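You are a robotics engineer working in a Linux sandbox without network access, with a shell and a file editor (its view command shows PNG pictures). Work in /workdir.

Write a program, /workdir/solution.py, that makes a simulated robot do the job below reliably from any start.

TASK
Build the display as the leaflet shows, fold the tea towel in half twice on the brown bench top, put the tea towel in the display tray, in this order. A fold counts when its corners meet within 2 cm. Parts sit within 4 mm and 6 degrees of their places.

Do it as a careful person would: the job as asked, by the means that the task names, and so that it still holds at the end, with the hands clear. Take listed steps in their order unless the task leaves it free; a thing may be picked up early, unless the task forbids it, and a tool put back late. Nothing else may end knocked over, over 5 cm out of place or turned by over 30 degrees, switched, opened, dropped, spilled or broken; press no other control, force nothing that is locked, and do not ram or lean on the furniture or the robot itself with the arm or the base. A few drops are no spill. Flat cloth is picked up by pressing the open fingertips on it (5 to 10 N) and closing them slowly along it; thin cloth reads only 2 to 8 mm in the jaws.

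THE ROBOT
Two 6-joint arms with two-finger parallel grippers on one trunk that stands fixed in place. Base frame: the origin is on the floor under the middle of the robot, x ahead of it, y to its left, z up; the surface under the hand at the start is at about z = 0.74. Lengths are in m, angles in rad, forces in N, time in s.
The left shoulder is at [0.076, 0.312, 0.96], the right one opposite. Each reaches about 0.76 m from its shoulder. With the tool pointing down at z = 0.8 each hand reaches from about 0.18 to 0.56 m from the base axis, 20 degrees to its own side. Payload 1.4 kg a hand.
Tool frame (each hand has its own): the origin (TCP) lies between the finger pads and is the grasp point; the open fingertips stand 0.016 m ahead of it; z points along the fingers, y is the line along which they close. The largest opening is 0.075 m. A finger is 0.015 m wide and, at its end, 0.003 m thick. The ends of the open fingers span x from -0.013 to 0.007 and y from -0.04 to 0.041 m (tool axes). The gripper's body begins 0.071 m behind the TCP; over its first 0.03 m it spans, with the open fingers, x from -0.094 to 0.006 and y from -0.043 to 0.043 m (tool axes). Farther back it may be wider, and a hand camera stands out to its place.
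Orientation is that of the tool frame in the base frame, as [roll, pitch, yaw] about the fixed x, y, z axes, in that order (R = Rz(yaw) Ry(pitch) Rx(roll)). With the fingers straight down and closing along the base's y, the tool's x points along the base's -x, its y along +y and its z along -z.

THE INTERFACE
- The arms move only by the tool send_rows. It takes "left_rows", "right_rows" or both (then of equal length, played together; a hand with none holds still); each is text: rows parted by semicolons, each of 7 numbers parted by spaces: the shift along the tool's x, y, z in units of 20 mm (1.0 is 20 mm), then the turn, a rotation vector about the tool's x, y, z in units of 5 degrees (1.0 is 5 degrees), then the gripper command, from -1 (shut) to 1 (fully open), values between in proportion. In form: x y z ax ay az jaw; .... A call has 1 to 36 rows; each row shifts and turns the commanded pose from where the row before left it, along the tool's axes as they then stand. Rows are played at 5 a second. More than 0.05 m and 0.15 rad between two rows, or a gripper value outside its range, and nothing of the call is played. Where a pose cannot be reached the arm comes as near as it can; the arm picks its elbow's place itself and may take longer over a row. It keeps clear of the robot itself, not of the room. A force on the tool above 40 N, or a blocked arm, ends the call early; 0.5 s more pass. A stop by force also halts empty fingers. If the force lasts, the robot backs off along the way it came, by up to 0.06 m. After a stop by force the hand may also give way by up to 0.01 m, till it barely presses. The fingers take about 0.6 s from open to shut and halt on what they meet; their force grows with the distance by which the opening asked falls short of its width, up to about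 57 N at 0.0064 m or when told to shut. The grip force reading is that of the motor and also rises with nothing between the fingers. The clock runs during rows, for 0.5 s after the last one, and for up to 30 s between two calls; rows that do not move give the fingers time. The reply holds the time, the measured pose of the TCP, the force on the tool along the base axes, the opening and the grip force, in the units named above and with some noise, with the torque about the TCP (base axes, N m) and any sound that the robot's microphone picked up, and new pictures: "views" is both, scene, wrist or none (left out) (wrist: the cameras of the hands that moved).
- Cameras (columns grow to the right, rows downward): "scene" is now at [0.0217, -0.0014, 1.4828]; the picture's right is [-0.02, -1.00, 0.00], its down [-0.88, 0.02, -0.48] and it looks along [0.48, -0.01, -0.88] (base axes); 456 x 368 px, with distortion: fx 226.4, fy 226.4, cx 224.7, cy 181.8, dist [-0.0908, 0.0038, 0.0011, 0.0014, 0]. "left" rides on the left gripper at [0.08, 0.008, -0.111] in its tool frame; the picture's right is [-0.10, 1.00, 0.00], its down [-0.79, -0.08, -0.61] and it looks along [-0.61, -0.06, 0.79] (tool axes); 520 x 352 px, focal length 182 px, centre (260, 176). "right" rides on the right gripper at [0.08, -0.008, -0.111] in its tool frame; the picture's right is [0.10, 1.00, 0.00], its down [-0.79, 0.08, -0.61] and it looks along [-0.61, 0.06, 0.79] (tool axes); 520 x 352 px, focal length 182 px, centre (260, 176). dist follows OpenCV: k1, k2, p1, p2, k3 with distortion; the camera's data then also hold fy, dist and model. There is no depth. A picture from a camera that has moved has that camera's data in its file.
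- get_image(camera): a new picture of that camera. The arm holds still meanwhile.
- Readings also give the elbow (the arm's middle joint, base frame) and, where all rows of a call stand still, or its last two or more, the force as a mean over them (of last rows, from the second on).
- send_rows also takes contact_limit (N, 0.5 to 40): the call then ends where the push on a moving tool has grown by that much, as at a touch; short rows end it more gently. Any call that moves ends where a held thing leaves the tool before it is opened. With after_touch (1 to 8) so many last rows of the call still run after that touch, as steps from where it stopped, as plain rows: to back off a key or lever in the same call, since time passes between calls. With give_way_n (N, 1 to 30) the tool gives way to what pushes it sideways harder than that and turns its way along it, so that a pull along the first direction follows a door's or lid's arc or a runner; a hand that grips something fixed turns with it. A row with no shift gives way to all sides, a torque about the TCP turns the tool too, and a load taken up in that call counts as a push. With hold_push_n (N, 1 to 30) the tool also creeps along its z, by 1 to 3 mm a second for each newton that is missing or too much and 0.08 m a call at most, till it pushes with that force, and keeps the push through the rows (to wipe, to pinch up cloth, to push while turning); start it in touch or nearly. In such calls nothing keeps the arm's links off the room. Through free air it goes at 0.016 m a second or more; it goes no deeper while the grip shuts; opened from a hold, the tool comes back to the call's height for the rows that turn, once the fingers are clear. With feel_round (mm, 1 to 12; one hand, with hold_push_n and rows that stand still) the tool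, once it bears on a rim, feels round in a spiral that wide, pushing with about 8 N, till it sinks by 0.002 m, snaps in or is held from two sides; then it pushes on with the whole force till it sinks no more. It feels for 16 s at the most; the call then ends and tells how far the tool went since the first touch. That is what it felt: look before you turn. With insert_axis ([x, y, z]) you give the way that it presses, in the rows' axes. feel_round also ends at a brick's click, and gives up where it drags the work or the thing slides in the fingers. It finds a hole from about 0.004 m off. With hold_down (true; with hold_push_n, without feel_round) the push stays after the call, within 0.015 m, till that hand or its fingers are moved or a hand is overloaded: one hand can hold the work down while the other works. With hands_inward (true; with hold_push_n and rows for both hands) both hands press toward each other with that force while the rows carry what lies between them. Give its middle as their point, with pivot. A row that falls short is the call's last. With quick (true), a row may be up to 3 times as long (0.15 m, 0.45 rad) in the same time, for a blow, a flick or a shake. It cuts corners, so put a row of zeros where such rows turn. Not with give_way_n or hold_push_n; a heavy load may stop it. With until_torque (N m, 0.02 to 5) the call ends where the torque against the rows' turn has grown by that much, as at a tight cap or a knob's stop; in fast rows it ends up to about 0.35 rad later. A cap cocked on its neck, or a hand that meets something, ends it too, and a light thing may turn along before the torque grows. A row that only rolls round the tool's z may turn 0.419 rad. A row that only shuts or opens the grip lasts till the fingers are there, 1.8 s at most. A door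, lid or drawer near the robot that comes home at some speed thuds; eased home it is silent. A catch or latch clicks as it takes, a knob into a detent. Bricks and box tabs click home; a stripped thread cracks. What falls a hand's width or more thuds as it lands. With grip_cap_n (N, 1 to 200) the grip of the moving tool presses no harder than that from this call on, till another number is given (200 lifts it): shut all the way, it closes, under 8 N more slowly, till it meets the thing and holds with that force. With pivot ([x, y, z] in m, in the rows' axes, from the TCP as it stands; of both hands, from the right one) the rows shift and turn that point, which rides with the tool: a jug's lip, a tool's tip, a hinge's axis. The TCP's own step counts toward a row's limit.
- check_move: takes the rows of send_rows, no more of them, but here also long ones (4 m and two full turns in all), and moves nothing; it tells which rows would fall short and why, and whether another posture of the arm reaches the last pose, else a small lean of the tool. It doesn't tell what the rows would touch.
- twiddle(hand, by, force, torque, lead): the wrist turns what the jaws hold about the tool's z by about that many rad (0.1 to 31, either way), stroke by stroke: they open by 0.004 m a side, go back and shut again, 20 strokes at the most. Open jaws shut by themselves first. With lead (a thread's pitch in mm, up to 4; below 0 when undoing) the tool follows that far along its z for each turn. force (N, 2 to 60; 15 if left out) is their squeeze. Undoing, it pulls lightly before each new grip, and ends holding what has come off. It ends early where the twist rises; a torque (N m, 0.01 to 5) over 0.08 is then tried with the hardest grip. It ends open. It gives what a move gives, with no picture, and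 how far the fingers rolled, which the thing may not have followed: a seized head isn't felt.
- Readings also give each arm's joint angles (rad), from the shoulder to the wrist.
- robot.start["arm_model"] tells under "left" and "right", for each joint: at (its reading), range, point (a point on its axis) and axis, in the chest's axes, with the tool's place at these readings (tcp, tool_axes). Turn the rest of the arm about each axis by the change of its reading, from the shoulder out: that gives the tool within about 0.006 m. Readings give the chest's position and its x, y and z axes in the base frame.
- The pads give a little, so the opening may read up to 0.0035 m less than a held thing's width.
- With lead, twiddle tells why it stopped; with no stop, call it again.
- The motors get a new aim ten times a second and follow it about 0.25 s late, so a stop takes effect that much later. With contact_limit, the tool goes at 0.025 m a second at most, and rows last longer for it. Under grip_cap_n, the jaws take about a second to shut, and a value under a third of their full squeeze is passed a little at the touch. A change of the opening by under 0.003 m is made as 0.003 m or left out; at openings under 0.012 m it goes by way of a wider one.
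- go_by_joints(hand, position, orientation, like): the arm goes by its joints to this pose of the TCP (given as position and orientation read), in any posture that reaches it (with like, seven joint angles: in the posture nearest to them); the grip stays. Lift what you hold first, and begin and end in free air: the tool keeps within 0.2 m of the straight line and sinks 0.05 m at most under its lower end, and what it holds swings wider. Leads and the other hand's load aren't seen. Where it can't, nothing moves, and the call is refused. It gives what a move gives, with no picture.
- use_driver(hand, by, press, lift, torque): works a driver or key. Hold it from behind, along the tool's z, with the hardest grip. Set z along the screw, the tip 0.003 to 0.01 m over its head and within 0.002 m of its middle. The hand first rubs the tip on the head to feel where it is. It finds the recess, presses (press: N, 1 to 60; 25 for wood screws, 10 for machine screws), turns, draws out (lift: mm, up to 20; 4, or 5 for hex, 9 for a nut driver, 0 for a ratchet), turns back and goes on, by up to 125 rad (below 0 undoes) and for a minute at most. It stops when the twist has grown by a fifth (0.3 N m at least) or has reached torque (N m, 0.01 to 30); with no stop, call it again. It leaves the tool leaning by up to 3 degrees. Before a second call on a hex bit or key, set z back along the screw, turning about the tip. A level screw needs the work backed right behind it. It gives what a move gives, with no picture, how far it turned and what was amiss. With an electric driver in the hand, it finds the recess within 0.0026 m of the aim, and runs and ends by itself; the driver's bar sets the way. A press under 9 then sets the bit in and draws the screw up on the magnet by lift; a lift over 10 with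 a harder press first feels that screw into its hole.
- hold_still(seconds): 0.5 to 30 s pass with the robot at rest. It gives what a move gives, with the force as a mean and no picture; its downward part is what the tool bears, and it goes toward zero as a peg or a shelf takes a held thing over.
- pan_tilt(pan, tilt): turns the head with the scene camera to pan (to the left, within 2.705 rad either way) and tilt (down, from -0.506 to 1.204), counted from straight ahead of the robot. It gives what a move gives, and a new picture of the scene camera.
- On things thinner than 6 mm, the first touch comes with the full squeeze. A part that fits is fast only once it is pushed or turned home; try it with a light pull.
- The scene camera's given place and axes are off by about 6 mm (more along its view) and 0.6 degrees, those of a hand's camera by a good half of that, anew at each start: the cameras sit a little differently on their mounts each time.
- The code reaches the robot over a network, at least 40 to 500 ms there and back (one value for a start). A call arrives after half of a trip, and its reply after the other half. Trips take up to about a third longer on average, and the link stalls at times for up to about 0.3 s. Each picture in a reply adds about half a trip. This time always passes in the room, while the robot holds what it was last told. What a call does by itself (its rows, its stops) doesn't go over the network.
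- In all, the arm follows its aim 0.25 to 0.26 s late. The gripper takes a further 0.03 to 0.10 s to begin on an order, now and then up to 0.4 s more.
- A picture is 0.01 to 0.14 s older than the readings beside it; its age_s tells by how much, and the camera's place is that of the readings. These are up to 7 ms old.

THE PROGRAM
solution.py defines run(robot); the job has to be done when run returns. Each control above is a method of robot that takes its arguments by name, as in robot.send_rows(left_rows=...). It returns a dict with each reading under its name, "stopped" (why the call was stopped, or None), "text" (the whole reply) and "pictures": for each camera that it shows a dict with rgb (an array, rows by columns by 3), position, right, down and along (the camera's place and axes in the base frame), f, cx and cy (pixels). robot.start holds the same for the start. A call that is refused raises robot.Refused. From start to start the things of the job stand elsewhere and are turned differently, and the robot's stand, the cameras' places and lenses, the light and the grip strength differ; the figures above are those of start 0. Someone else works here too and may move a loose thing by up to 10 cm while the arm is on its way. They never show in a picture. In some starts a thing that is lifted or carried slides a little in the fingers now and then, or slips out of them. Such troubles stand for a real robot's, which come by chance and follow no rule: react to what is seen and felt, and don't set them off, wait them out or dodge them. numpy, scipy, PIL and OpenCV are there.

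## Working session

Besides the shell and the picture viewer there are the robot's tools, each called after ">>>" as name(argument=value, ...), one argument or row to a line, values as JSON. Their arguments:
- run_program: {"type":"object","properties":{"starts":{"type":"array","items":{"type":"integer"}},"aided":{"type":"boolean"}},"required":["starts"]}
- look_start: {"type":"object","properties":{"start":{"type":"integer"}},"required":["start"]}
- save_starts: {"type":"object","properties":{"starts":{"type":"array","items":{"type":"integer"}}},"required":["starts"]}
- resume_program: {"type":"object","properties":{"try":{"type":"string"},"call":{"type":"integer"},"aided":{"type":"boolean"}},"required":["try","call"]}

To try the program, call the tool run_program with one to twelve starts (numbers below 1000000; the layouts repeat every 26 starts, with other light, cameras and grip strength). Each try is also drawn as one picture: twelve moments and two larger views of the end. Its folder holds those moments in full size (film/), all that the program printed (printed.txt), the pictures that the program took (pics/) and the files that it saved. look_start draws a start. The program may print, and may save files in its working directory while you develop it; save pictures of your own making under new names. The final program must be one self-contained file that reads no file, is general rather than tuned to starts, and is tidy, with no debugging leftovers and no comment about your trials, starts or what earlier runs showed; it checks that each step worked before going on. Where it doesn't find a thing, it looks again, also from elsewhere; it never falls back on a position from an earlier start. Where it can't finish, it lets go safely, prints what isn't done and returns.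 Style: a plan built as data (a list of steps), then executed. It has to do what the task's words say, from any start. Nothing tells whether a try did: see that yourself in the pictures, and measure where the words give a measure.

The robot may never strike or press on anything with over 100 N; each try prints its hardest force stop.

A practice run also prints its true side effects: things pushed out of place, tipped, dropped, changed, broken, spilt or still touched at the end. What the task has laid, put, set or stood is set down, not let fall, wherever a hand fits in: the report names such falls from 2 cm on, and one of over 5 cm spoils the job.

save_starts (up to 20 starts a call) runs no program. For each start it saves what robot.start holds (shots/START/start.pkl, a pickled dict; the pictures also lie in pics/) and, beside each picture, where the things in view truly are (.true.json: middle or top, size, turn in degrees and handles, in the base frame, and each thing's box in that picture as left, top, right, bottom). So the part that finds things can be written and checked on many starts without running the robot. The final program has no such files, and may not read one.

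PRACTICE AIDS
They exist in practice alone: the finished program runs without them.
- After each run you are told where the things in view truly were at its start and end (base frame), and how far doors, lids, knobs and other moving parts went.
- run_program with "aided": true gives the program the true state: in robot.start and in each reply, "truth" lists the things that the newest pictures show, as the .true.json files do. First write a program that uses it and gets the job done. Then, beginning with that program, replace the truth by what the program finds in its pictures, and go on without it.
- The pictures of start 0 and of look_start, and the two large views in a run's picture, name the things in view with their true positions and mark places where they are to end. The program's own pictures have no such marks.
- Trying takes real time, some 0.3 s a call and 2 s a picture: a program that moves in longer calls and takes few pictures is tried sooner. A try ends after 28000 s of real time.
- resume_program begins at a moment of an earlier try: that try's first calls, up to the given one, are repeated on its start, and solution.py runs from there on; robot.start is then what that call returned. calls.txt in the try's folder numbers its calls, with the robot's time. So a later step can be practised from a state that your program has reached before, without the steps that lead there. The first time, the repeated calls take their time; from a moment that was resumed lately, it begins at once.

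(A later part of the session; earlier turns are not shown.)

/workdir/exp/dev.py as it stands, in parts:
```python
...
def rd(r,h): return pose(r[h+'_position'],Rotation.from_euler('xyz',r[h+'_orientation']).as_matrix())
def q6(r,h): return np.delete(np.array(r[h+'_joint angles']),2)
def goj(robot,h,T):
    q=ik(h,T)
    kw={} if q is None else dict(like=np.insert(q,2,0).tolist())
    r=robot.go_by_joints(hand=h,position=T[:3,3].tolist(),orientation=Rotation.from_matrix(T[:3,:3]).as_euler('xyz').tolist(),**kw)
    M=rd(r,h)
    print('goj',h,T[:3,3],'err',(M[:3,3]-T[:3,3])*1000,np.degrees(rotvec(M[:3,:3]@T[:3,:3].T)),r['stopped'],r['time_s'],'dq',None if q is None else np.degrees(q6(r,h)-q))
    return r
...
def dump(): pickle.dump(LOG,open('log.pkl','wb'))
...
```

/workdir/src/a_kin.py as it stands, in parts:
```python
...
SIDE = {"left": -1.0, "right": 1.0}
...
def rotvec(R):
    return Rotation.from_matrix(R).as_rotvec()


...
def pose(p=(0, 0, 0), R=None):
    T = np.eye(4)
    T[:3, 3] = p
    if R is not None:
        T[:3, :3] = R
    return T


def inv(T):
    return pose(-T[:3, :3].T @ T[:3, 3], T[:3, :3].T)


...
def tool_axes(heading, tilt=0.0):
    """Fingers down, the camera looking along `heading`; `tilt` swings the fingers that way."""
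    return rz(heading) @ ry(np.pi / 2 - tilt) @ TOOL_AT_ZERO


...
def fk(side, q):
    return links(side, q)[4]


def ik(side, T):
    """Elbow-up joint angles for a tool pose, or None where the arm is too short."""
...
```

```bash
cd /workdir; ls runs/005_start3 runs/005_start3/pics | head -60; head -30 runs/005_start3/printed.txt; head -5 runs/005_start3/calls.txt; cat > show.py <<'E'
import sys,cv2,numpy as np,pickle
def grid(ims,cols,scale=1.0):
    ims=[cv2.resize(i,None,fx=scale,fy=scale,interpolation=cv2.INTER_CUBIC if scale>=1 else cv2.INTER_AREA) for i in ims]
    H=max(i.shape[0] for i in ims);W=max(i.shape[1] for i in ims)
    ims=[np.pad(i,((0,H-i.shape[0]),(0,W-i.shape[1]),(0,0))) for i in ims]
    while len(ims)%cols: ims.append(ims[0]*0)
    return np.vstack([np.hstack(ims[i:i+cols]) for i in range(0,len(ims),cols)])
if __name__=='__main__':
    import glob
    run=sys.argv[1]; cols=int(sys.argv[2]); sc=float(sys.argv[3])
    fs=sorted(glob.glob(f'runs/{run}*/pics/*.png'))
    ims=[]
    for a in sys.argv[4:]:
        crop=None
        if ':' in a: a,c=a.split(':'); crop=list(map(int,c.split(',')))
        f=[x for x in fs if x.split('/')[-1].startswith(a.zfill(3) if a.isdigit() else a)][0]
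        im=cv2.imread(f)
        if 'scene' not in f: im=im[::-1,::-1].copy()
        if crop: im=im[crop[1]:crop[3],crop[0]:crop[2]].copy()
        else: cv2.putText(im,a,(3,14),0,0.5,(0,0,255),1)
        ims.append(im)
    cv2.imwrite('v/a.png',grid(ims,cols,sc))
E
```

```text
runs/005_start3:
calls.txt
film
film.png
log.pkl
pics
printed.txt
solution.py

runs/005_start3/pics:
000_left.json
000_left.png
000_right.json
000_right.png
000_scene.json
000_scene.png
002_right.json
002_right.png
004_right.json
004_right.png
006_right.json
006_right.png
008_right.json
008_right.png
011_right.json
011_right.png
013_right.json
013_right.png
015_right.json
015_right.png
017_left.json
017_left.png
019_left.json
019_left.png
022_left.json
022_left.png
024_left.json
024_left.png
026_left.json
026_left.png
028_left.json
028_left.png
030_left.json
030_left.png
033_left.json
033_left.png
034_scene.json
034_scene.png
goj right [ 0.55 -0.1   0.98] err [-15.9  -1.   -4.3] [0.0312 3.1747 1.6581] None 1.1 dq [ 0.0051 -1.3206  1.6068  2.4486 -2.0576 -0.6044]
time_s: 1.1
left_position: [0.2814, 0.4354, 0.9546]
left_orientation: [3.14, -0.021, -3.133]
left_contact_force: [-0.1, -0.2, -0.6]
left_ft_torque: [0.0, 0.0, 0.01]
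left_gripper_width: 0.0749
left_finger_force: 0.0
left_joint angles: [-0.466, 0.12, 0.0, 1.803, 1.236, 1.581, -0.457]
left_elbow: [0.1061, 0.3229, 1.2219]
right_position: [0.5341, -0.101, 0.9757]
right_orientation: [3.133, 0.645, -3.018]
right_contact_force: [-5.1, -1.3, -2.0]
right_ft_torque: [-0.1, 0.04, 0.07]
right_gripper_width: 0.0749
right_finger_force: 0.1
right_joint angles: [0.433, 0.541, 0.0, 1.234, 0.742, 1.747, 0.248]
right_elbow: [0.2021, -0.234, 1.186]
chest position: [0.0001, 0.0002, 0.9599]
chest axes: [[1.0, 0.0001, 0.0], [-0.0001, 1.0, -0.0001], [0.0, 0.0001, 1.0]]
head pan, tilt: [0.079, 1.082]
dict_keys(['stopped', 'text', 'time_s', 'left_position', 'left_orientation', 'left_contact_force', 'left_ft_torque', 'left_gripper_width', 'left_finger_force', 'left_joint angles', 'left_elbow', 'right_position', 'right_orientation', 'right_contact_force', 'right_ft_torque', 'right_gripper_width', 'right_finger_force', 'right_joint angles', 'right_elbow', 'chest position', 'chest axes', 'head pan, tilt', 'truth', 'pictures'])
taken
dict_keys(['stopped', 'text', 'taken', 'truth', 'pictures', 'tag'])
goj right [ 0.56 -0.1   0.88] err [-13.1  -5.1  -4.5] [-1.6938  3.3455 -1.4558] None 2.2 dq [ 0.3556 -0.0174 -0.5822  4.588   1.3333  1.3946]
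goj right [ 0.55 -0.02  0.96] err [ 2.2 15.9 11.6] [ 2.4405 -2.3212  3.6286] None 3.2 dq [ 0.5937 -0.9589  0.6757 -3.5602 -2.5562 -1.7568]
goj right [ 0.35 -0.35  0.95] err [12.2 -8.  -1.3] [-2.9454 -2.1133 -2.5519] None 4.6 dq [-0.0804  0.77   -0.9271 -2.226   2.7046  2.4406]
goj right [ 0.44 -0.3   0.84] err [-15.6  -0.2  -1.7] [-0.5103  2.5749 -1.8103] None 5.8 dq [ 0.0732 -0.5811  1.9307  1.3666  0.4127  1.9067]
goj right [ 0.44 -0.3   0.8 ] err [-0.2  0.1 10.6] [-0.3839  0.0885 -0.6529] None 6.7 dq [ 0.0732 -0.9556 -0.9255  1.9617  0.2981  0.7034]
goj right [ 0.35 -0.35  0.95] err [15.9 -4.2  6.6] [-0.9362 -4.2563  1.8865] None 7.9 dq [ 0.0342 -0.6624 -1.2135 -2.3979  0.1836 -1.7993]
1 1.1 s go_by_joints
2 1.2 s get_image
3 2.2 s go_by_joints
4 2.2 s get_image
5 3.2 s go_by_joints
```

```bash
cd /workdir; python3 show.py 005 2 1.5 2 4 6 17 19 34
```

```text
(no output)
```

View /workdir/v/a.png

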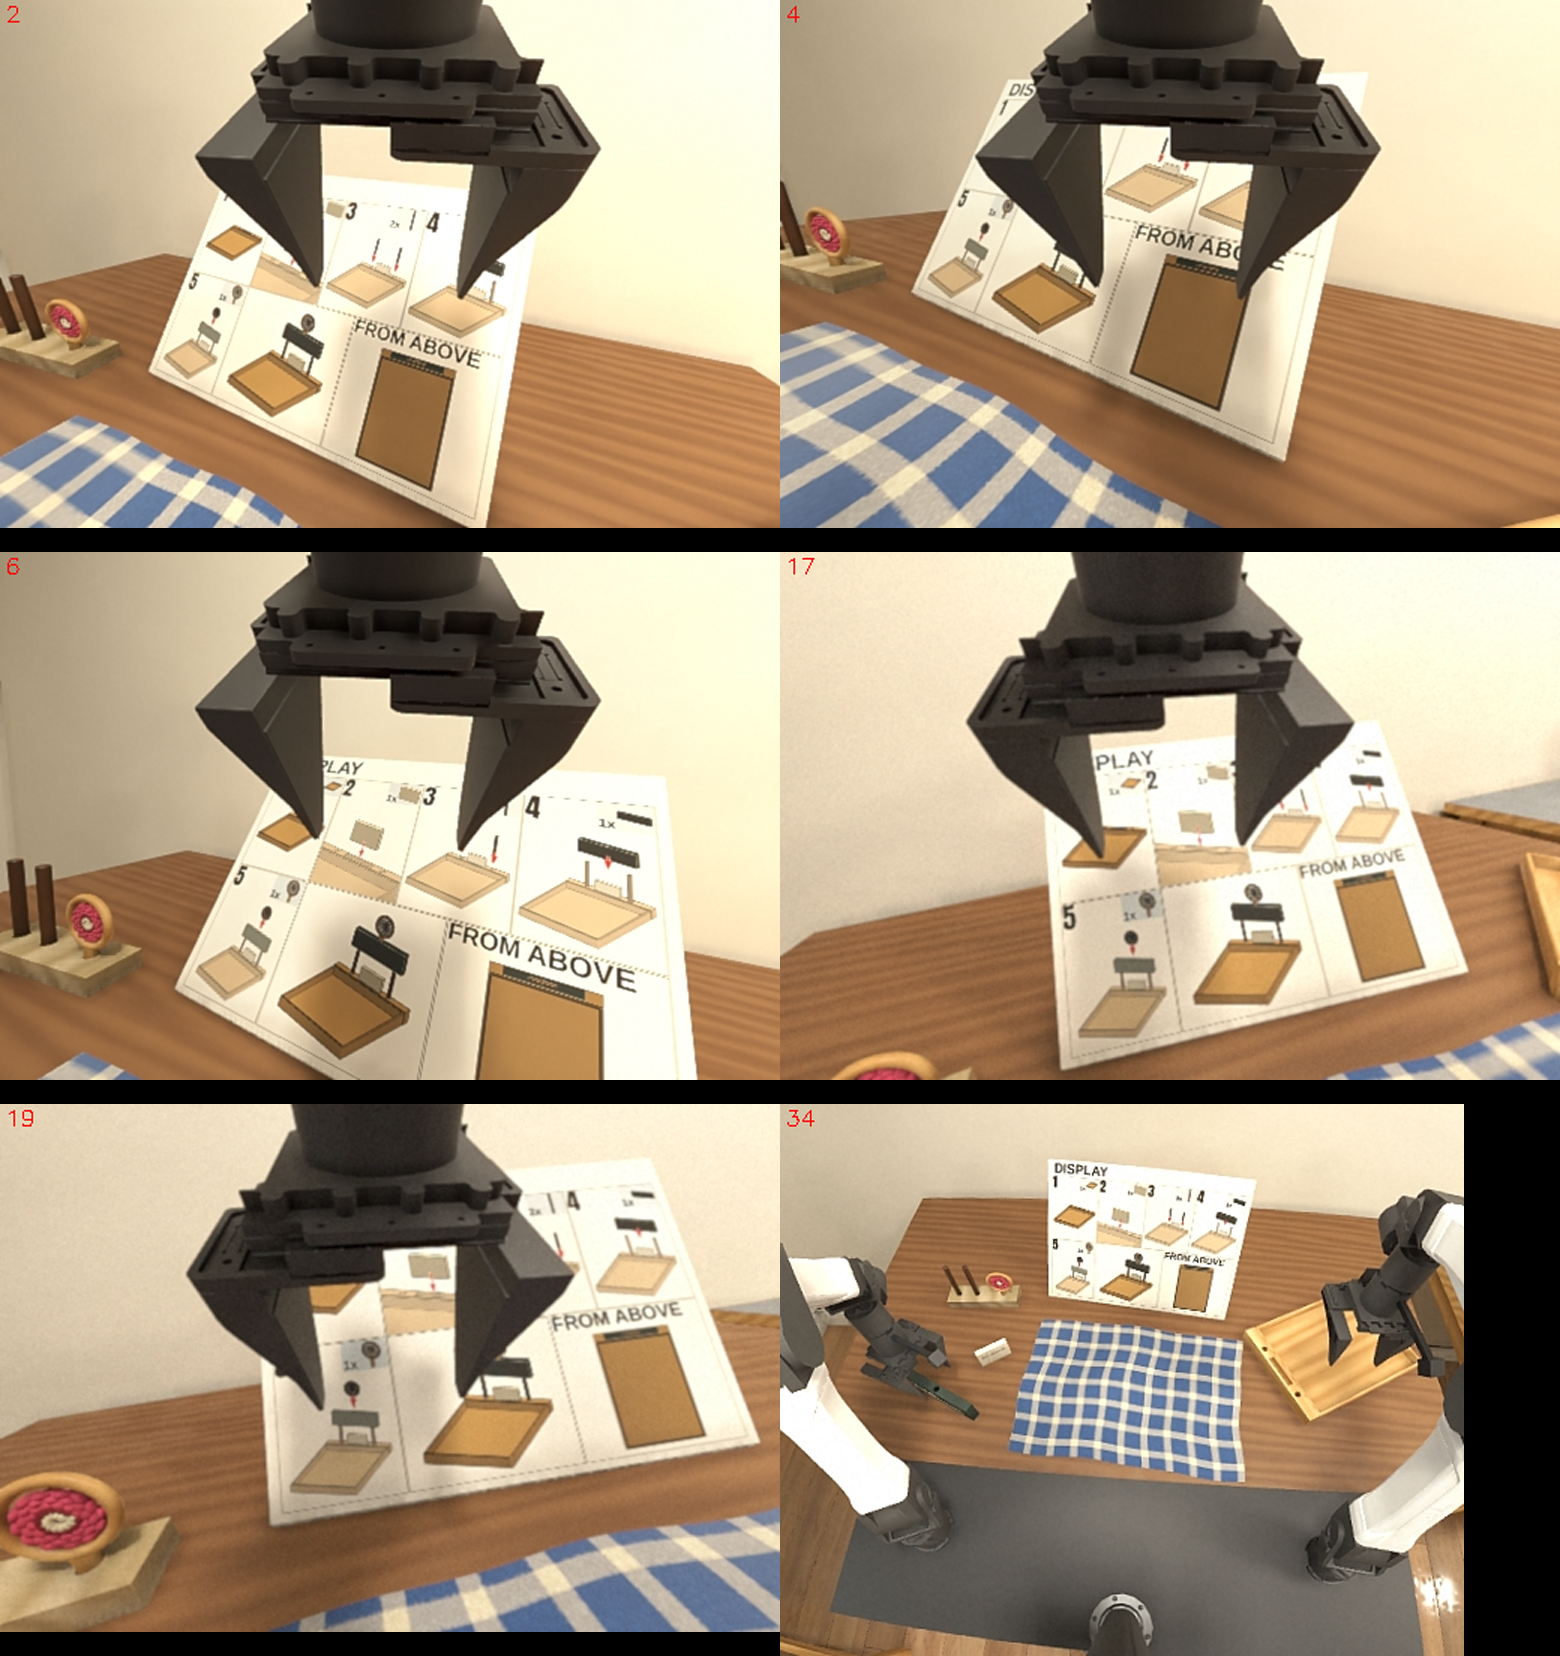

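```bash
cd /workdir; python3 show.py 005 3 1.0 8 11 13 22 24 26 28 30 33
```

```text
(no output)
```

View /workdir/v/a.png

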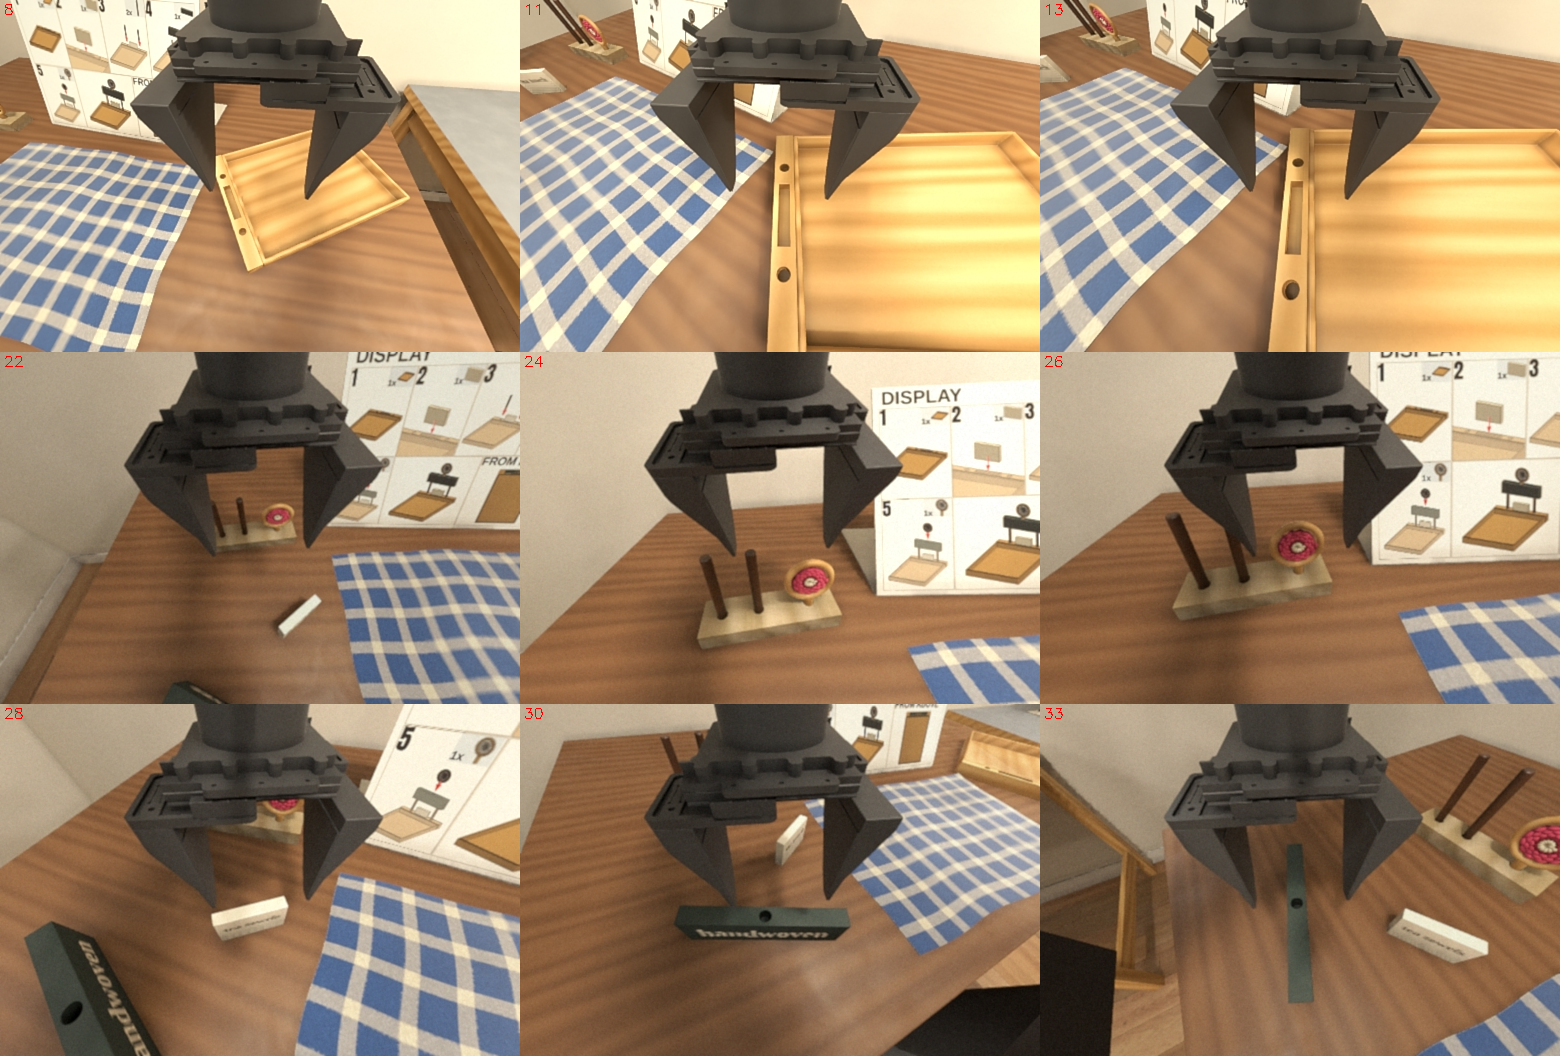

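```bash
cd /workdir; python3 show.py 005 3 3.2 13:190,110,340,330 26:120,140,300,290 33:200,120,330,310; cat runs/005_start3/pics/013_right.json; ls runs/005_start3/film
```

```text
{"position": [0.3686, -0.3379, 0.9195], "right": [-0.4679, 0.8838, -0.0052], "down": [0.6994, 0.3739, 0.6092], "along": [0.5403, 0.2814, -0.793], "f": 182.1, "cx": 260.0, "cy": 176.0, "age_s": 0.049}00_0s.png
01_0s.png
02_6s.png
03_6s.png
04_12s.png
05_12s.png
06_18s.png
07_18s.png
08_18s.png
09_18s.png
10_18s.png
11_18s.png
```

View /workdir/v/a.png

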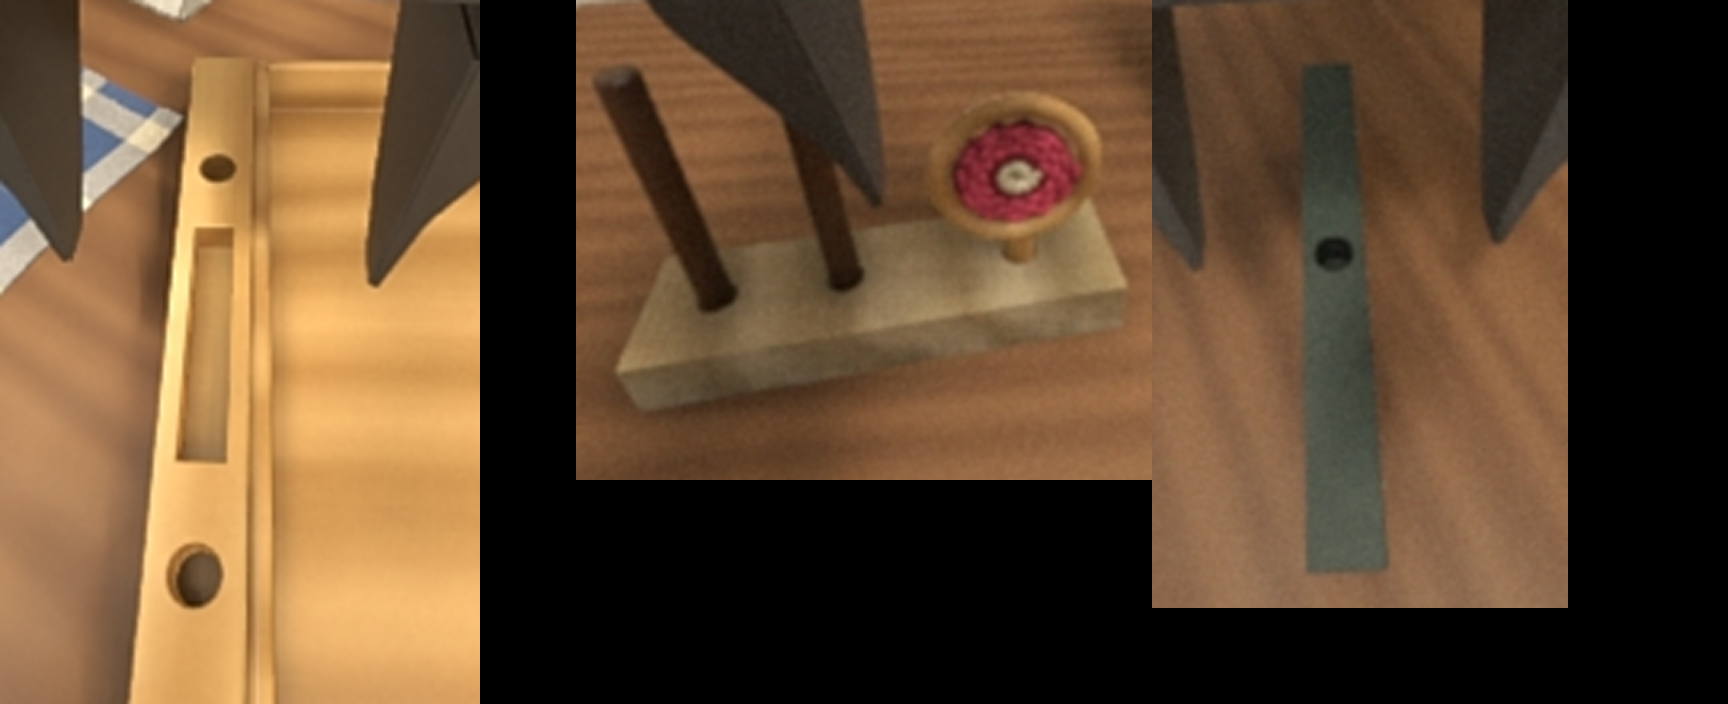

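```bash
cd /workdir; cat >> exp/dev.py <<'E'
def rows_for(T0,Ts,jaws):
    out=[]
    for T,j in zip(Ts,jaws):
        D=inv(T0)@T
        out.append(' '.join(f'{v:.5f}' for v in [*(D[:3,3]/0.02),*(rotvec(D[:3,:3])/np.radians(5)),j]))
        T0=T
    return '; '.join(out)
E
cat > exp/e2.py <<'E'
def run(robot):
    out=[]
    try:
        T={'right':pose([0.42,-0.35,0.88],tool_axes(0.3,0.1)),'left':pose([0.45,0.3,0.92],tool_axes(-0.5,0.4))}
        for h in T: r=goj(robot,h,T[h])
        q0={h:ik(h,T[h]) for h in T}
        amp=np.radians([2,3,3,7,5,7])
        seq=[0,0,0]+list(np.linspace(0,1,11))+[1,1]+list(np.linspace(1,-1,21))+[-1]+list(np.linspace(-1,1,41))+[-1,-1,1,1,0,0,0.5,-0.5,0.6,-0.6,0.7,-0.7,0]
        for u in seq:
            kw={}
            for h in T:
                N=fk(h,q0[h]+amp*u)
                n=1 if np.abs(rotvec((inv(T[h])@N)[:3,:3])).max()<0.05 else 4
                q1=ik(h,T[h]);Ts=[fk(h,q1+(q0[h]+amp*u-q1)*(k+1)/n) for k in range(n)]
                kw[h+'_rows']=rows_for(T[h],Ts,[1]*n); T[h]=N
            n=max(k.count(';') for k in kw.values())
            for k in kw: kw[k]+='; 0 0 0 0 0 0 1'*(n-kw[k].count(';'))
            r=robot.send_rows(**kw)
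            out.append((u,r['time_s'],{h:(q0[h],q0[h]+amp*u,q6(r,h),rd(r,h),r[h+'_contact_force'],r[h+'_ft_torque']) for h in T}))
        print(r['text'])
    finally: pickle.dump(out,open('log.pkl','wb'))
E
cat src/a_kin.py exp/dev.py exp/e2.py > solution.py
```

```text
(no output)
```

>>> run_program(
  starts=[3,8],
)

```text
start 3: the program ran to its end; ended at 83 s after 94 calls; force stops 0; side effects: none; picture: runs/006_start3/film.png
truly, at the start (base frame, m): display tray middle [0.502, -0.433, 0.754], turned 29.0 degrees; sign post middle [0.595, 0.437, 0.799], turned -177.0 degrees; sign post middle [0.598, 0.393, 0.799], turned -177.0 degrees; dark green sign middle [0.327, 0.401, 0.765], turned -114.0 degrees; cream label block middle [0.436, 0.314, 0.763], turned -56.0 degrees; little woven hoop middle [0.602, 0.328, 0.788], turned -87.0 degrees; tea towel middle [0.375, 0.009, 0.741], its own corners [[0.199, -0.216, 0.741], [0.515, -0.234, 0.745], [0.544, 0.226, 0.741], [0.227, 0.244, 0.741]], 100% lying open; brown bench top top [0.58, 0.0, 0.74], turned -90.0 degrees; display tray top [0.508, -0.443, 0.745], turned 29.0 degrees; post block middle [0.599, 0.378, 0.751], turned -87.0 degrees; display leaflet middle [0.688, 0.004, 0.873], turned -96.0 degrees
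truly, at the end (base frame, m): display tray middle [0.502, -0.433, 0.754], turned 29.0 degrees; sign post middle [0.595, 0.437, 0.799], turned -177.0 degrees; sign post middle [0.598, 0.393, 0.799], turned -177.0 degrees; dark green sign middle [0.327, 0.401, 0.765], turned -114.0 degrees; cream label block middle [0.436, 0.314, 0.763], turned -56.0 degrees; little woven hoop middle [0.602, 0.328, 0.788], turned -87.0 degrees; tea towel middle [0.375, 0.009, 0.741], its own corners [[0.199, -0.216, 0.741], [0.515, -0.234, 0.745], [0.544, 0.226, 0.741], [0.227, 0.244, 0.741]], 100% lying open; brown bench top top [0.58, 0.0, 0.74], turned -90.0 degrees; display tray top [0.508, -0.443, 0.745], turned 29.0 degrees; post block middle [0.599, 0.378, 0.751], turned -87.0 degrees; display leaflet middle [0.688, 0.004, 0.873], turned -96.0 degrees
goj right [ 0.42 -0.35  0.88] err [-16.2   0.8  -0.8] [-0.4101  2.8543 -5.2694] None 1.0 dq [-0.2687 -0.65    1.4787  1.8776  1.0802  4.8982]
goj left [0.45 0.3  0.92] err [-17.7   2.5  -2.4] [0.7104 3.1242 1.2443] None 2.1 dq [-0.0861 -1.0083  1.4372  2.5454  1.0815  0.9345]
time_s: 83.1
left_position: [0.4558, 0.3035, 0.9286]
left_orientation: [3.122, 0.436, 2.62]
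left_contact_force: [-1.9, 0.7, -0.3]
left_ft_torque: [-0.04, -0.07, -0.01]
left_gripper_width: 0.0749
left_finger_force: 0.1
left_joint angles: [-0.044, 0.279, 0.0, 1.721, 0.757, 1.358, -0.52]
left_elbow: [0.153, 0.304, 1.214]
right_position: [0.428, -0.3503, 0.886]
right_orientation: [-3.136, 0.138, -2.831]
right_contact_force: [1.0, -0.3, 1.2]
right_ft_torque: [-0.01, -0.01, 0.02]
right_gripper_width: 0.0749
right_finger_force: 0.1
right_joint angles: [-0.11, 0.459, 0.0, 1.618, 0.937, 1.52, -0.417]
right_elbow: [0.196, -0.3151, 1.1968]
left joints allow a turn about the tool's z of: [1.571, -2.618]
right joints allow a turn about the tool's z of: [2.618, -1.571]
chest position: [0.0001, 0.0001, 0.9599]
chest axes: [[1.0, 0.0, 0.0], [0.0, 1.0, 0.0], [0.0, 0.0, 1.0]]
head pan, tilt: [0.079, 1.082]

start 8: the program ran to its end; ended at 92 s after 94 calls; force stops 0; side effects: none; picture: runs/006_start8/film.png
truly, at the start (base frame, m): display tray middle [0.445, -0.388, 0.754], turned 3.0 degrees; sign post middle [0.481, 0.457, 0.799], turned -144.0 degrees; sign post middle [0.508, 0.42, 0.799], turned -144.0 degrees; dark green sign middle [0.281, 0.523, 0.765], turned 113.0 degrees; cream label block middle [0.288, 0.334, 0.763], turned 30.0 degrees; little woven hoop middle [0.546, 0.368, 0.788], turned -54.0 degrees; tea towel middle [0.422, 0.04, 0.741], its own corners [[0.258, -0.194, 0.741], [0.574, -0.196, 0.745], [0.58, 0.265, 0.741], [0.263, 0.267, 0.741]], 100% lying open; brown bench top top [0.58, 0.05, 0.74], turned -90.0 degrees; display tray top [0.446, -0.4, 0.745], turned 3.0 degrees; post block middle [0.517, 0.408, 0.751], turned -54.0 degrees
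truly, at the end (base frame, m): display tray middle [0.445, -0.388, 0.754], turned 3.0 degrees; sign post middle [0.481, 0.457, 0.799], turned -144.0 degrees; sign post middle [0.508, 0.42, 0.799], turned -144.0 degrees; dark green sign middle [0.281, 0.523, 0.765], turned 113.0 degrees; cream label block middle [0.288, 0.334, 0.763], turned 30.0 degrees; little woven hoop middle [0.546, 0.368, 0.788], turned -54.0 degrees; tea towel middle [0.422, 0.04, 0.741], its own corners [[0.258, -0.194, 0.741], [0.574, -0.196, 0.745], [0.58, 0.265, 0.741], [0.263, 0.267, 0.741]], 100% lying open; brown bench top top [0.58, 0.05, 0.74], turned -90.0 degrees; display tray top [0.446, -0.4, 0.745], turned 3.0 degrees; post block middle [0.517, 0.408, 0.751], turned -54.0 degrees; display leaflet middle [0.756, 0.028, 0.873], turned -78.0 degrees
goj right [ 0.42 -0.35  0.88] err [-7.   0.3  7.1] [-0.3931  1.1412 -5.016 ] None 1.1 dq [-0.2114 -0.7646 -0.4693  2.1641  0.9657  4.7836]
goj left [0.45 0.3  0.92] err [-16.2   2.9  -2.6] [ 1.228   2.8555 -0.3799] None 2.3 dq [ 0.0858 -0.8364  1.208   2.5454  1.1961 -0.7844]
time_s: 92.4
left_position: [0.4604, 0.3007, 0.9323]
left_orientation: [3.121, 0.45, 2.621]
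left_contact_force: [0.8, 0.2, 2.1]
left_ft_torque: [-0.02, -0.05, -0.04]
left_gripper_width: 0.075
left_finger_force: 0.0
left_joint angles: [-0.038, 0.283, 0.0, 1.705, 0.754, 1.356, -0.51]
left_elbow: [0.153, 0.304, 1.2141]
right_position: [0.4293, -0.3509, 0.886]
right_orientation: [-3.138, 0.143, -2.829]
right_contact_force: [1.1, 0.5, 0.6]
right_ft_torque: [0.02, -0.03, 0.06]
right_gripper_width: 0.075
right_finger_force: 0.0
right_joint angles: [-0.113, 0.459, 0.0, 1.616, 0.932, 1.515, -0.421]
right_elbow: [0.196, -0.3149, 1.1971]
left joints allow a turn about the tool's z of: [1.571, -2.618]
right joints allow a turn about the tool's z of: [2.618, -1.571]
chest position: [0.0001, -0.0001, 0.9601]
chest axes: [[1.0, 0.0, 0.0], [0.0, 1.0, 0.0], [0.0, 0.0, 1.0]]
head pan, tilt: [-0.016, 1.201]
```

```bash
cd /workdir; ls runs; python3 -c "import matplotlib; print(matplotlib.__version__)"; python3 -c "import numba" ; python3 -c "import mujoco"; python3 -c "import torch"; python3 -c "import sklearn"; which gcc g++
```

```text
002_start1
004_start3
005_start3
006_start3
006_start8Traceback (most recent call last):
  File "<string>", line 1, in <module>
    import matplotlib; print(matplotlib.__version__)
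    ^^^^^^^^^^^^^^^^^
ModuleNotFoundError: No module named 'matplotlib'
Traceback (most recent call last):
  File "<string>", line 1, in <module>
    import numba
ModuleNotFoundError: No module named 'numba'
Traceback (most recent call last):
  File "<string>", line 1, in <module>
    import torch
ModuleNotFoundError: No module named 'torch'
Traceback (most recent call last):
  File "<string>", line 1, in <module>
    import sklearn
ModuleNotFoundError: No module named 'sklearn'
which: no gcc in (/usr/local/sbin:/usr/local/bin:/usr/sbin:/usr/bin:/sbin:/bin)
which: no g++ in (/usr/local/sbin:/usr/local/bin:/usr/sbin:/usr/bin:/sbin:/bin)
```

```bash
cd /workdir; cat > plot.py <<'E'
import cv2,numpy as np
COL=[(200,0,0),(0,0,220),(0,150,0),(0,150,200),(160,0,160),(0,0,0),(150,150,0)]
def plot(series,W=400,H=260,title='',lines=True):
    im=np.full((H,W,3),255,np.uint8)
    xs=np.concatenate([s[0] for s in series]);ys=np.concatenate([s[1] for s in series])
    x0,x1,y0,y1=xs.min(),xs.max(),min(ys.min(),0),max(ys.max(),0)
    f=lambda x,y:(int(35+(x-x0)/(x1-x0+1e-9)*(W-45)),int(H-18-(y-y0)/(y1-y0+1e-9)*(H-36)))
    cv2.line(im,f(x0,0),f(x1,0),(180,180,180))
    for k,(x,y) in enumerate(series):
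        p=[f(a,b) for a,b in zip(x,y)]
        for i,a in enumerate(p):
            cv2.circle(im,a,2,COL[k%7],-1)
            if lines and i: cv2.line(im,p[i-1],a,COL[k%7],1)
    for t,p in [(f'{y1:.2f}',(0,22)),(f'{y0:.2f}',(0,H-20)),(f'{x0:.2f}',(30,H-4)),(f'{x1:.2f}',(W-45,H-4)),(title,(120,12))]: cv2.putText(im,t,p,0,0.4,(0,0,0))
    return im
E
python3 - <<'E'
import pickle,numpy as np,cv2
from plot import *; from show import grid
D=[pickle.load(open(f'runs/006_start{s}/log.pkl','rb')) for s in (3,8)]
ims=[]
for j in range(6):
    S=[]
    for d in D:
        for h in ('right','left'):
            S.append((np.arange(len(d)),np.degrees([o[2][h][1][j]-o[2][h][2][j] for o in d])))
    ims.append(plot(S,520,260,title=f'j{j+1} cmd-q'))
cv2.imwrite('v/a.png',grid(ims,3))
E
```

```text
(no output)
```

View /workdir/v/a.png

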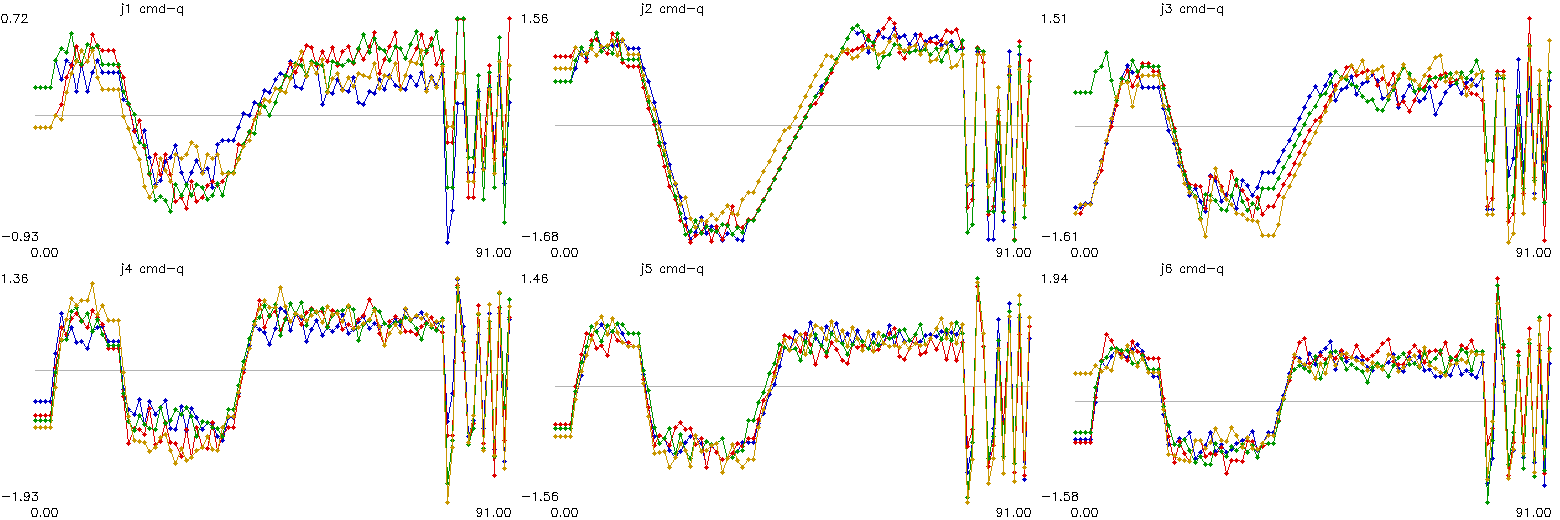

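```bash
cd /workdir; python3 - <<'E'
import pickle,numpy as np
exec(open('src/a_kin.py').read())
np.set_printoptions(precision=3,suppress=True,linewidth=170)
L=pickle.load(open('runs/005_start3/log.pkl','rb'))
for t in L[10]['truth']: print(t)
print({k:v for k,v in L[10]['pictures']['left'].items() if k!='rgb'})
print(open('runs/005_start3/pics/024_left.json').read())
# stiffness
def jac(h,q):
    T=fk(h,q);J=np.zeros((6,6))
    for i in range(6):
        d=np.zeros(6);d[i]=1e-5;N=fk(h,q+d);J[:3,i]=(N[:3,3]-T[:3,3])/1e-5;J[3:,i]=rotvec(N[:3,:3]@T[:3,:3].T)/1e-5
    return J
for s in (3,8):
  d=pickle.load(open(f'runs/006_start{s}/log.pkl','rb'))
  for h in SIDE:
    E=np.array([o[2][h][1]-o[2][h][2] for o in d[:78]]); tau=np.array([jac(h,o[2][h][2]).T@np.r_[o[2][h][4],o[2][h][5]] for o in d[:78]])
    print(h,np.array([np.polyfit(E[:,j],tau[:,j],1) for j in range(6)]).T.ravel(),np.array([np.corrcoef(E[:,j],tau[:,j])[0,1] for j in range(6)]))
E
cat shots/3/pics/000_left.true.json
```

```text
{'name': 'display tray', 'centre': [0.502, -0.433, 0.754], 'size': [0.235, 0.324, 0.028], 'yaw': 29.0, 'tilt': 0, 'foot_top_z': [0.74, 0.768]}
{'name': 'sign post', 'centre': [0.595, 0.437, 0.799], 'size': [0.012, 0.012, 0.11], 'yaw': -177.0, 'tilt': 0, 'foot_top_z': [0.744, 0.854]}
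{'name': 'sign post', 'centre': [0.598, 0.393, 0.799], 'size': [0.012, 0.012, 0.11], 'yaw': -177.0, 'tilt': 0, 'foot_top_z': [0.744, 0.854]}
{'name': 'dark green sign', 'centre': [0.327, 0.401, 0.765], 'size': [0.17, 0.02, 0.05], 'yaw': -114.0, 'tilt': 0, 'foot_top_z': [0.74, 0.79]}
{'name': 'cream label block', 'centre': [0.436, 0.314, 0.763], 'size': [0.07, 0.012, 0.046], 'yaw': -56.0, 'tilt': 0, 'foot_top_z': [0.74, 0.786]}
{'name': 'little woven hoop', 'centre': [0.602, 0.328, 0.788], 'size': [0.062, 0.012, 0.088], 'yaw': -87.0, 'tilt': 0, 'foot_top_z': [0.744, 0.832]}
{'name': 'tea towel', 'centre': [0.375, 0.009, 0.741], 'corners': [[0.515, -0.234, 0.745], [0.544, 0.226, 0.741], [0.227, 0.244, 0.741], [0.199, -0.216, 0.741]], 'top_z': 0.745, 'own_corners': [[0.199, -0.216, 0.741], [0.515, -0.234, 0.745], [0.544, 0.226, 0.741], [0.227, 0.244, 0.741]], 'lies_open': 1.0}
{'name': 'brown bench top', 'top': [0.58, 0.0, 0.74], 'size': [1.34, 0.78], 'yaw': -90.0}
{'name': 'display tray', 'top': [0.508, -0.443, 0.745], 'size': [0.223, 0.288], 'yaw': 29.0}
{'name': 'post block', 'centre': [0.599, 0.378, 0.751], 'size': [0.17, 0.05, 0.022], 'yaw': -87.0, 'tilt': 0, 'foot_top_z': [0.74, 0.762]}
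{'name': 'display leaflet', 'centre': [0.688, 0.004, 0.873], 'size': [0.42, 0.193, 0.265], 'yaw': -96.0, 'tilt': 0, 'foot_top_z': [0.74, 1.005]}
{'position': array([0.448, 0.374, 0.961]), 'right': array([0.077, 0.996, 0.047]), 'down': array([ 0.43 , -0.076,  0.899]), 'along': array([ 0.899, -0.049, -0.434]), 'f': 182.1, 'cx': 260.0, 'cy': 176.0, 'age_s': 0.03}
{"position": [0.4482, 0.3741, 0.9611], "right": [0.0773, 0.9959, 0.0471], "down": [0.4303, -0.0759, 0.8995], "along": [0.8994, -0.0492, -0.4344], "f": 182.1, "cx": 260.0, "cy": 176.0, "age_s": 0.03}
left [-23.732 -24.59  -40.565 -10.215   3.821  -5.488  -0.013   0.181   0.131   0.12    0.027   0.01 ] [-0.621 -0.844 -0.861 -0.415  0.404 -0.834]
right [-21.433 -19.498 -33.336  -7.53    2.852  -4.739   0.024   0.06   -0.011   0.042  -0.001   0.002] [-0.5   -0.81  -0.758 -0.265  0.353 -0.812]
left [-29.671 -29.792 -32.867  -9.768   2.684  -5.512   0.052   0.207   0.112   0.156  -0.008   0.017] [-0.571 -0.852 -0.825 -0.493  0.33  -0.784]
right [-23.288 -20.528 -15.811  -0.603   5.593  -4.251  -0.009   0.005  -0.029  -0.011   0.018  -0.01 ] [-0.647 -0.87  -0.532 -0.031  0.531 -0.823]
{"time_s": 0.0, "things": [{"name": "display tray", "centre": [0.502, -0.433, 0.754], "size": [0.235, 0.324, 0.028], "yaw": 29.0, "tilt": 0, "foot_top_z": [0.74, 0.768], "box": [0, 198, 37, 251]}, {"name": "sign post", "centre": [0.595, 0.437, 0.799], "size": [0.012, 0.012, 0.11], "yaw": -177.0, "tilt": 0, "foot_top_z": [0.744, 0.854]}, {"name": "sign post", "centre": [0.598, 0.393, 0.799], "size": [0.012, 0.012, 0.11], "yaw": -177.0, "tilt": 0, "foot_top_z": [0.744, 0.854], "box": [258, 230, 263, 254]}, {"name": "dark green sign", "centre": [0.327, 0.401, 0.765], "size": [0.17, 0.02, 0.05], "yaw": -114.0, "tilt": 0, "foot_top_z": [0.74, 0.79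], "box": [199, 110, 299, 160]}, {"name": "cream label block", "centre": [0.436, 0.314, 0.763], "size": [0.07, 0.012, 0.046], "yaw": -56.0, "tilt": 0, "foot_top_z": [0.74, 0.786], "box": [217, 170, 232, 193]}, {"name": "little woven hoop", "centre": [0.602, 0.328, 0.788], "size": [0.062, 0.012, 0.088], "yaw": -87.0, "tilt": 0, "foot_top_z": [0.744, 0.832], "box": [223, 232, 247, 256]}, {"name": "tea towel", "centre": [0.375, 0.009, 0.741], "corners": [[0.515, -0.234, 0.745], [0.544, 0.226, 0.741], [0.227, 0.244, 0.741], [0.199, -0.216, 0.741]], "top_z": 0.745, "own_corners": [[0.199, -0.216, 0.741], [0.515, -0.234, 0.745], [0.544, 0.226, 0.741], [0.227, 0.244, 0.741]], "lies_open": 1.0, "box": [0, 79, 188, 217]}, {"name": "brown bench top", "top": [0.58, 0.0, 0.74], "size": [1.34, 0.78], "yaw": -90.0}, {"name": "display tray", "top": [0.508, -0.443, 0.745], "size": [0.223, 0.288], "yaw": 29.0}, {"name": "post block", "centre": [0.599, 0.378, 0.751], "size": [0.17, 0.05, 0.022], "yaw": -87.0, "tilt": 0, "foot_top_z": [0.74, 0.762], "box": [222, 217, 288, 240]}, {"name": "display leaflet", "centre": [0.688, 0.004, 0.873], "size": [0.42, 0.193, 0.265], "yaw": -96.0, "tilt": 0, "foot_top_z": [0.74, 1.005], "box": [0, 228, 190, 352]}]}
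```

```bash
cd /workdir; python3 - <<'E'
import pickle,numpy as np
exec(open('src/a_kin.py').read())
np.set_printoptions(precision=2,suppress=True,linewidth=200)
for s in (3,8):
  d=pickle.load(open(f'runs/006_start{s}/log.pkl','rb'))
  h='right'
  q=np.degrees([ik(h,o[2][h][3]) for o in d]); c=np.degrees([o[2][h][1] for o in d])
  for j in (0,1,2,3):
    print(s,j,'step',c[61,j]-c[60,j],np.diff(q[58:80,j]))
E
```

```text
3 0 step 0.09999999999999964 [ 0.11  0.11  0.08  0.28  0.1  -0.04  0.15  0.03  0.1   0.04  0.23  0.04  0.13  0.01  0.18  0.02  0.18  0.06  0.17  0.02 -2.87]
3 1 step 0.15000000000000213 [ 0.16  0.41  0.1   0.05  0.08  0.24  0.01  0.23  0.14  0.3   0.09  0.27 -0.01  0.2   0.08  0.26  0.12  0.17  0.2   0.1  -3.87]
3 2 step 0.14999999999999147 [ 0.37  0.1  -0.12  0.45  0.11  0.03  0.24  0.26  0.12 -0.01  0.36  0.2  -0.02 -0.01  0.19  0.28 -0.07  0.1   0.35 -0.04 -4.32]
3 3 step 0.3500000000000014 [  0.19   0.59   0.33   0.32   0.22   0.53   0.27   0.36   0.33   0.48   0.19   0.38   0.18   0.52   0.33   0.28   0.47   0.39   0.32   0.42 -12.51]
8 0 step 0.09999999999999964 [ 0.17  0.05  0.09  0.05  0.02  0.16  0.03  0.2   0.09  0.19  0.02  0.03  0.23  0.05 -0.    0.29  0.02  0.01  0.04  0.29 -3.11]
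8 1 step 0.15000000000000213 [ 0.26  0.29  0.3   0.38 -0.02  0.16  0.    0.27  0.13  0.19  0.12  0.17  0.04  0.26  0.13  0.28  0.04  0.16  0.14  0.03 -3.28]
8 2 step 0.14999999999999147 [ 0.1   0.04 -0.02  0.08  0.06  0.07  0.46  0.13  0.19 -0.    0.03  0.2   0.24 -0.    0.28 -0.01  0.21  0.02  0.16  0.32 -4.83]
8 3 step 0.3500000000000014 [  0.4    0.33   0.42   0.73   0.07   0.34   0.22   0.38   0.54   0.42   0.21   0.34   0.27   0.45   0.51   0.43   0.14   0.48   0.29   0.27 -11.67]
```

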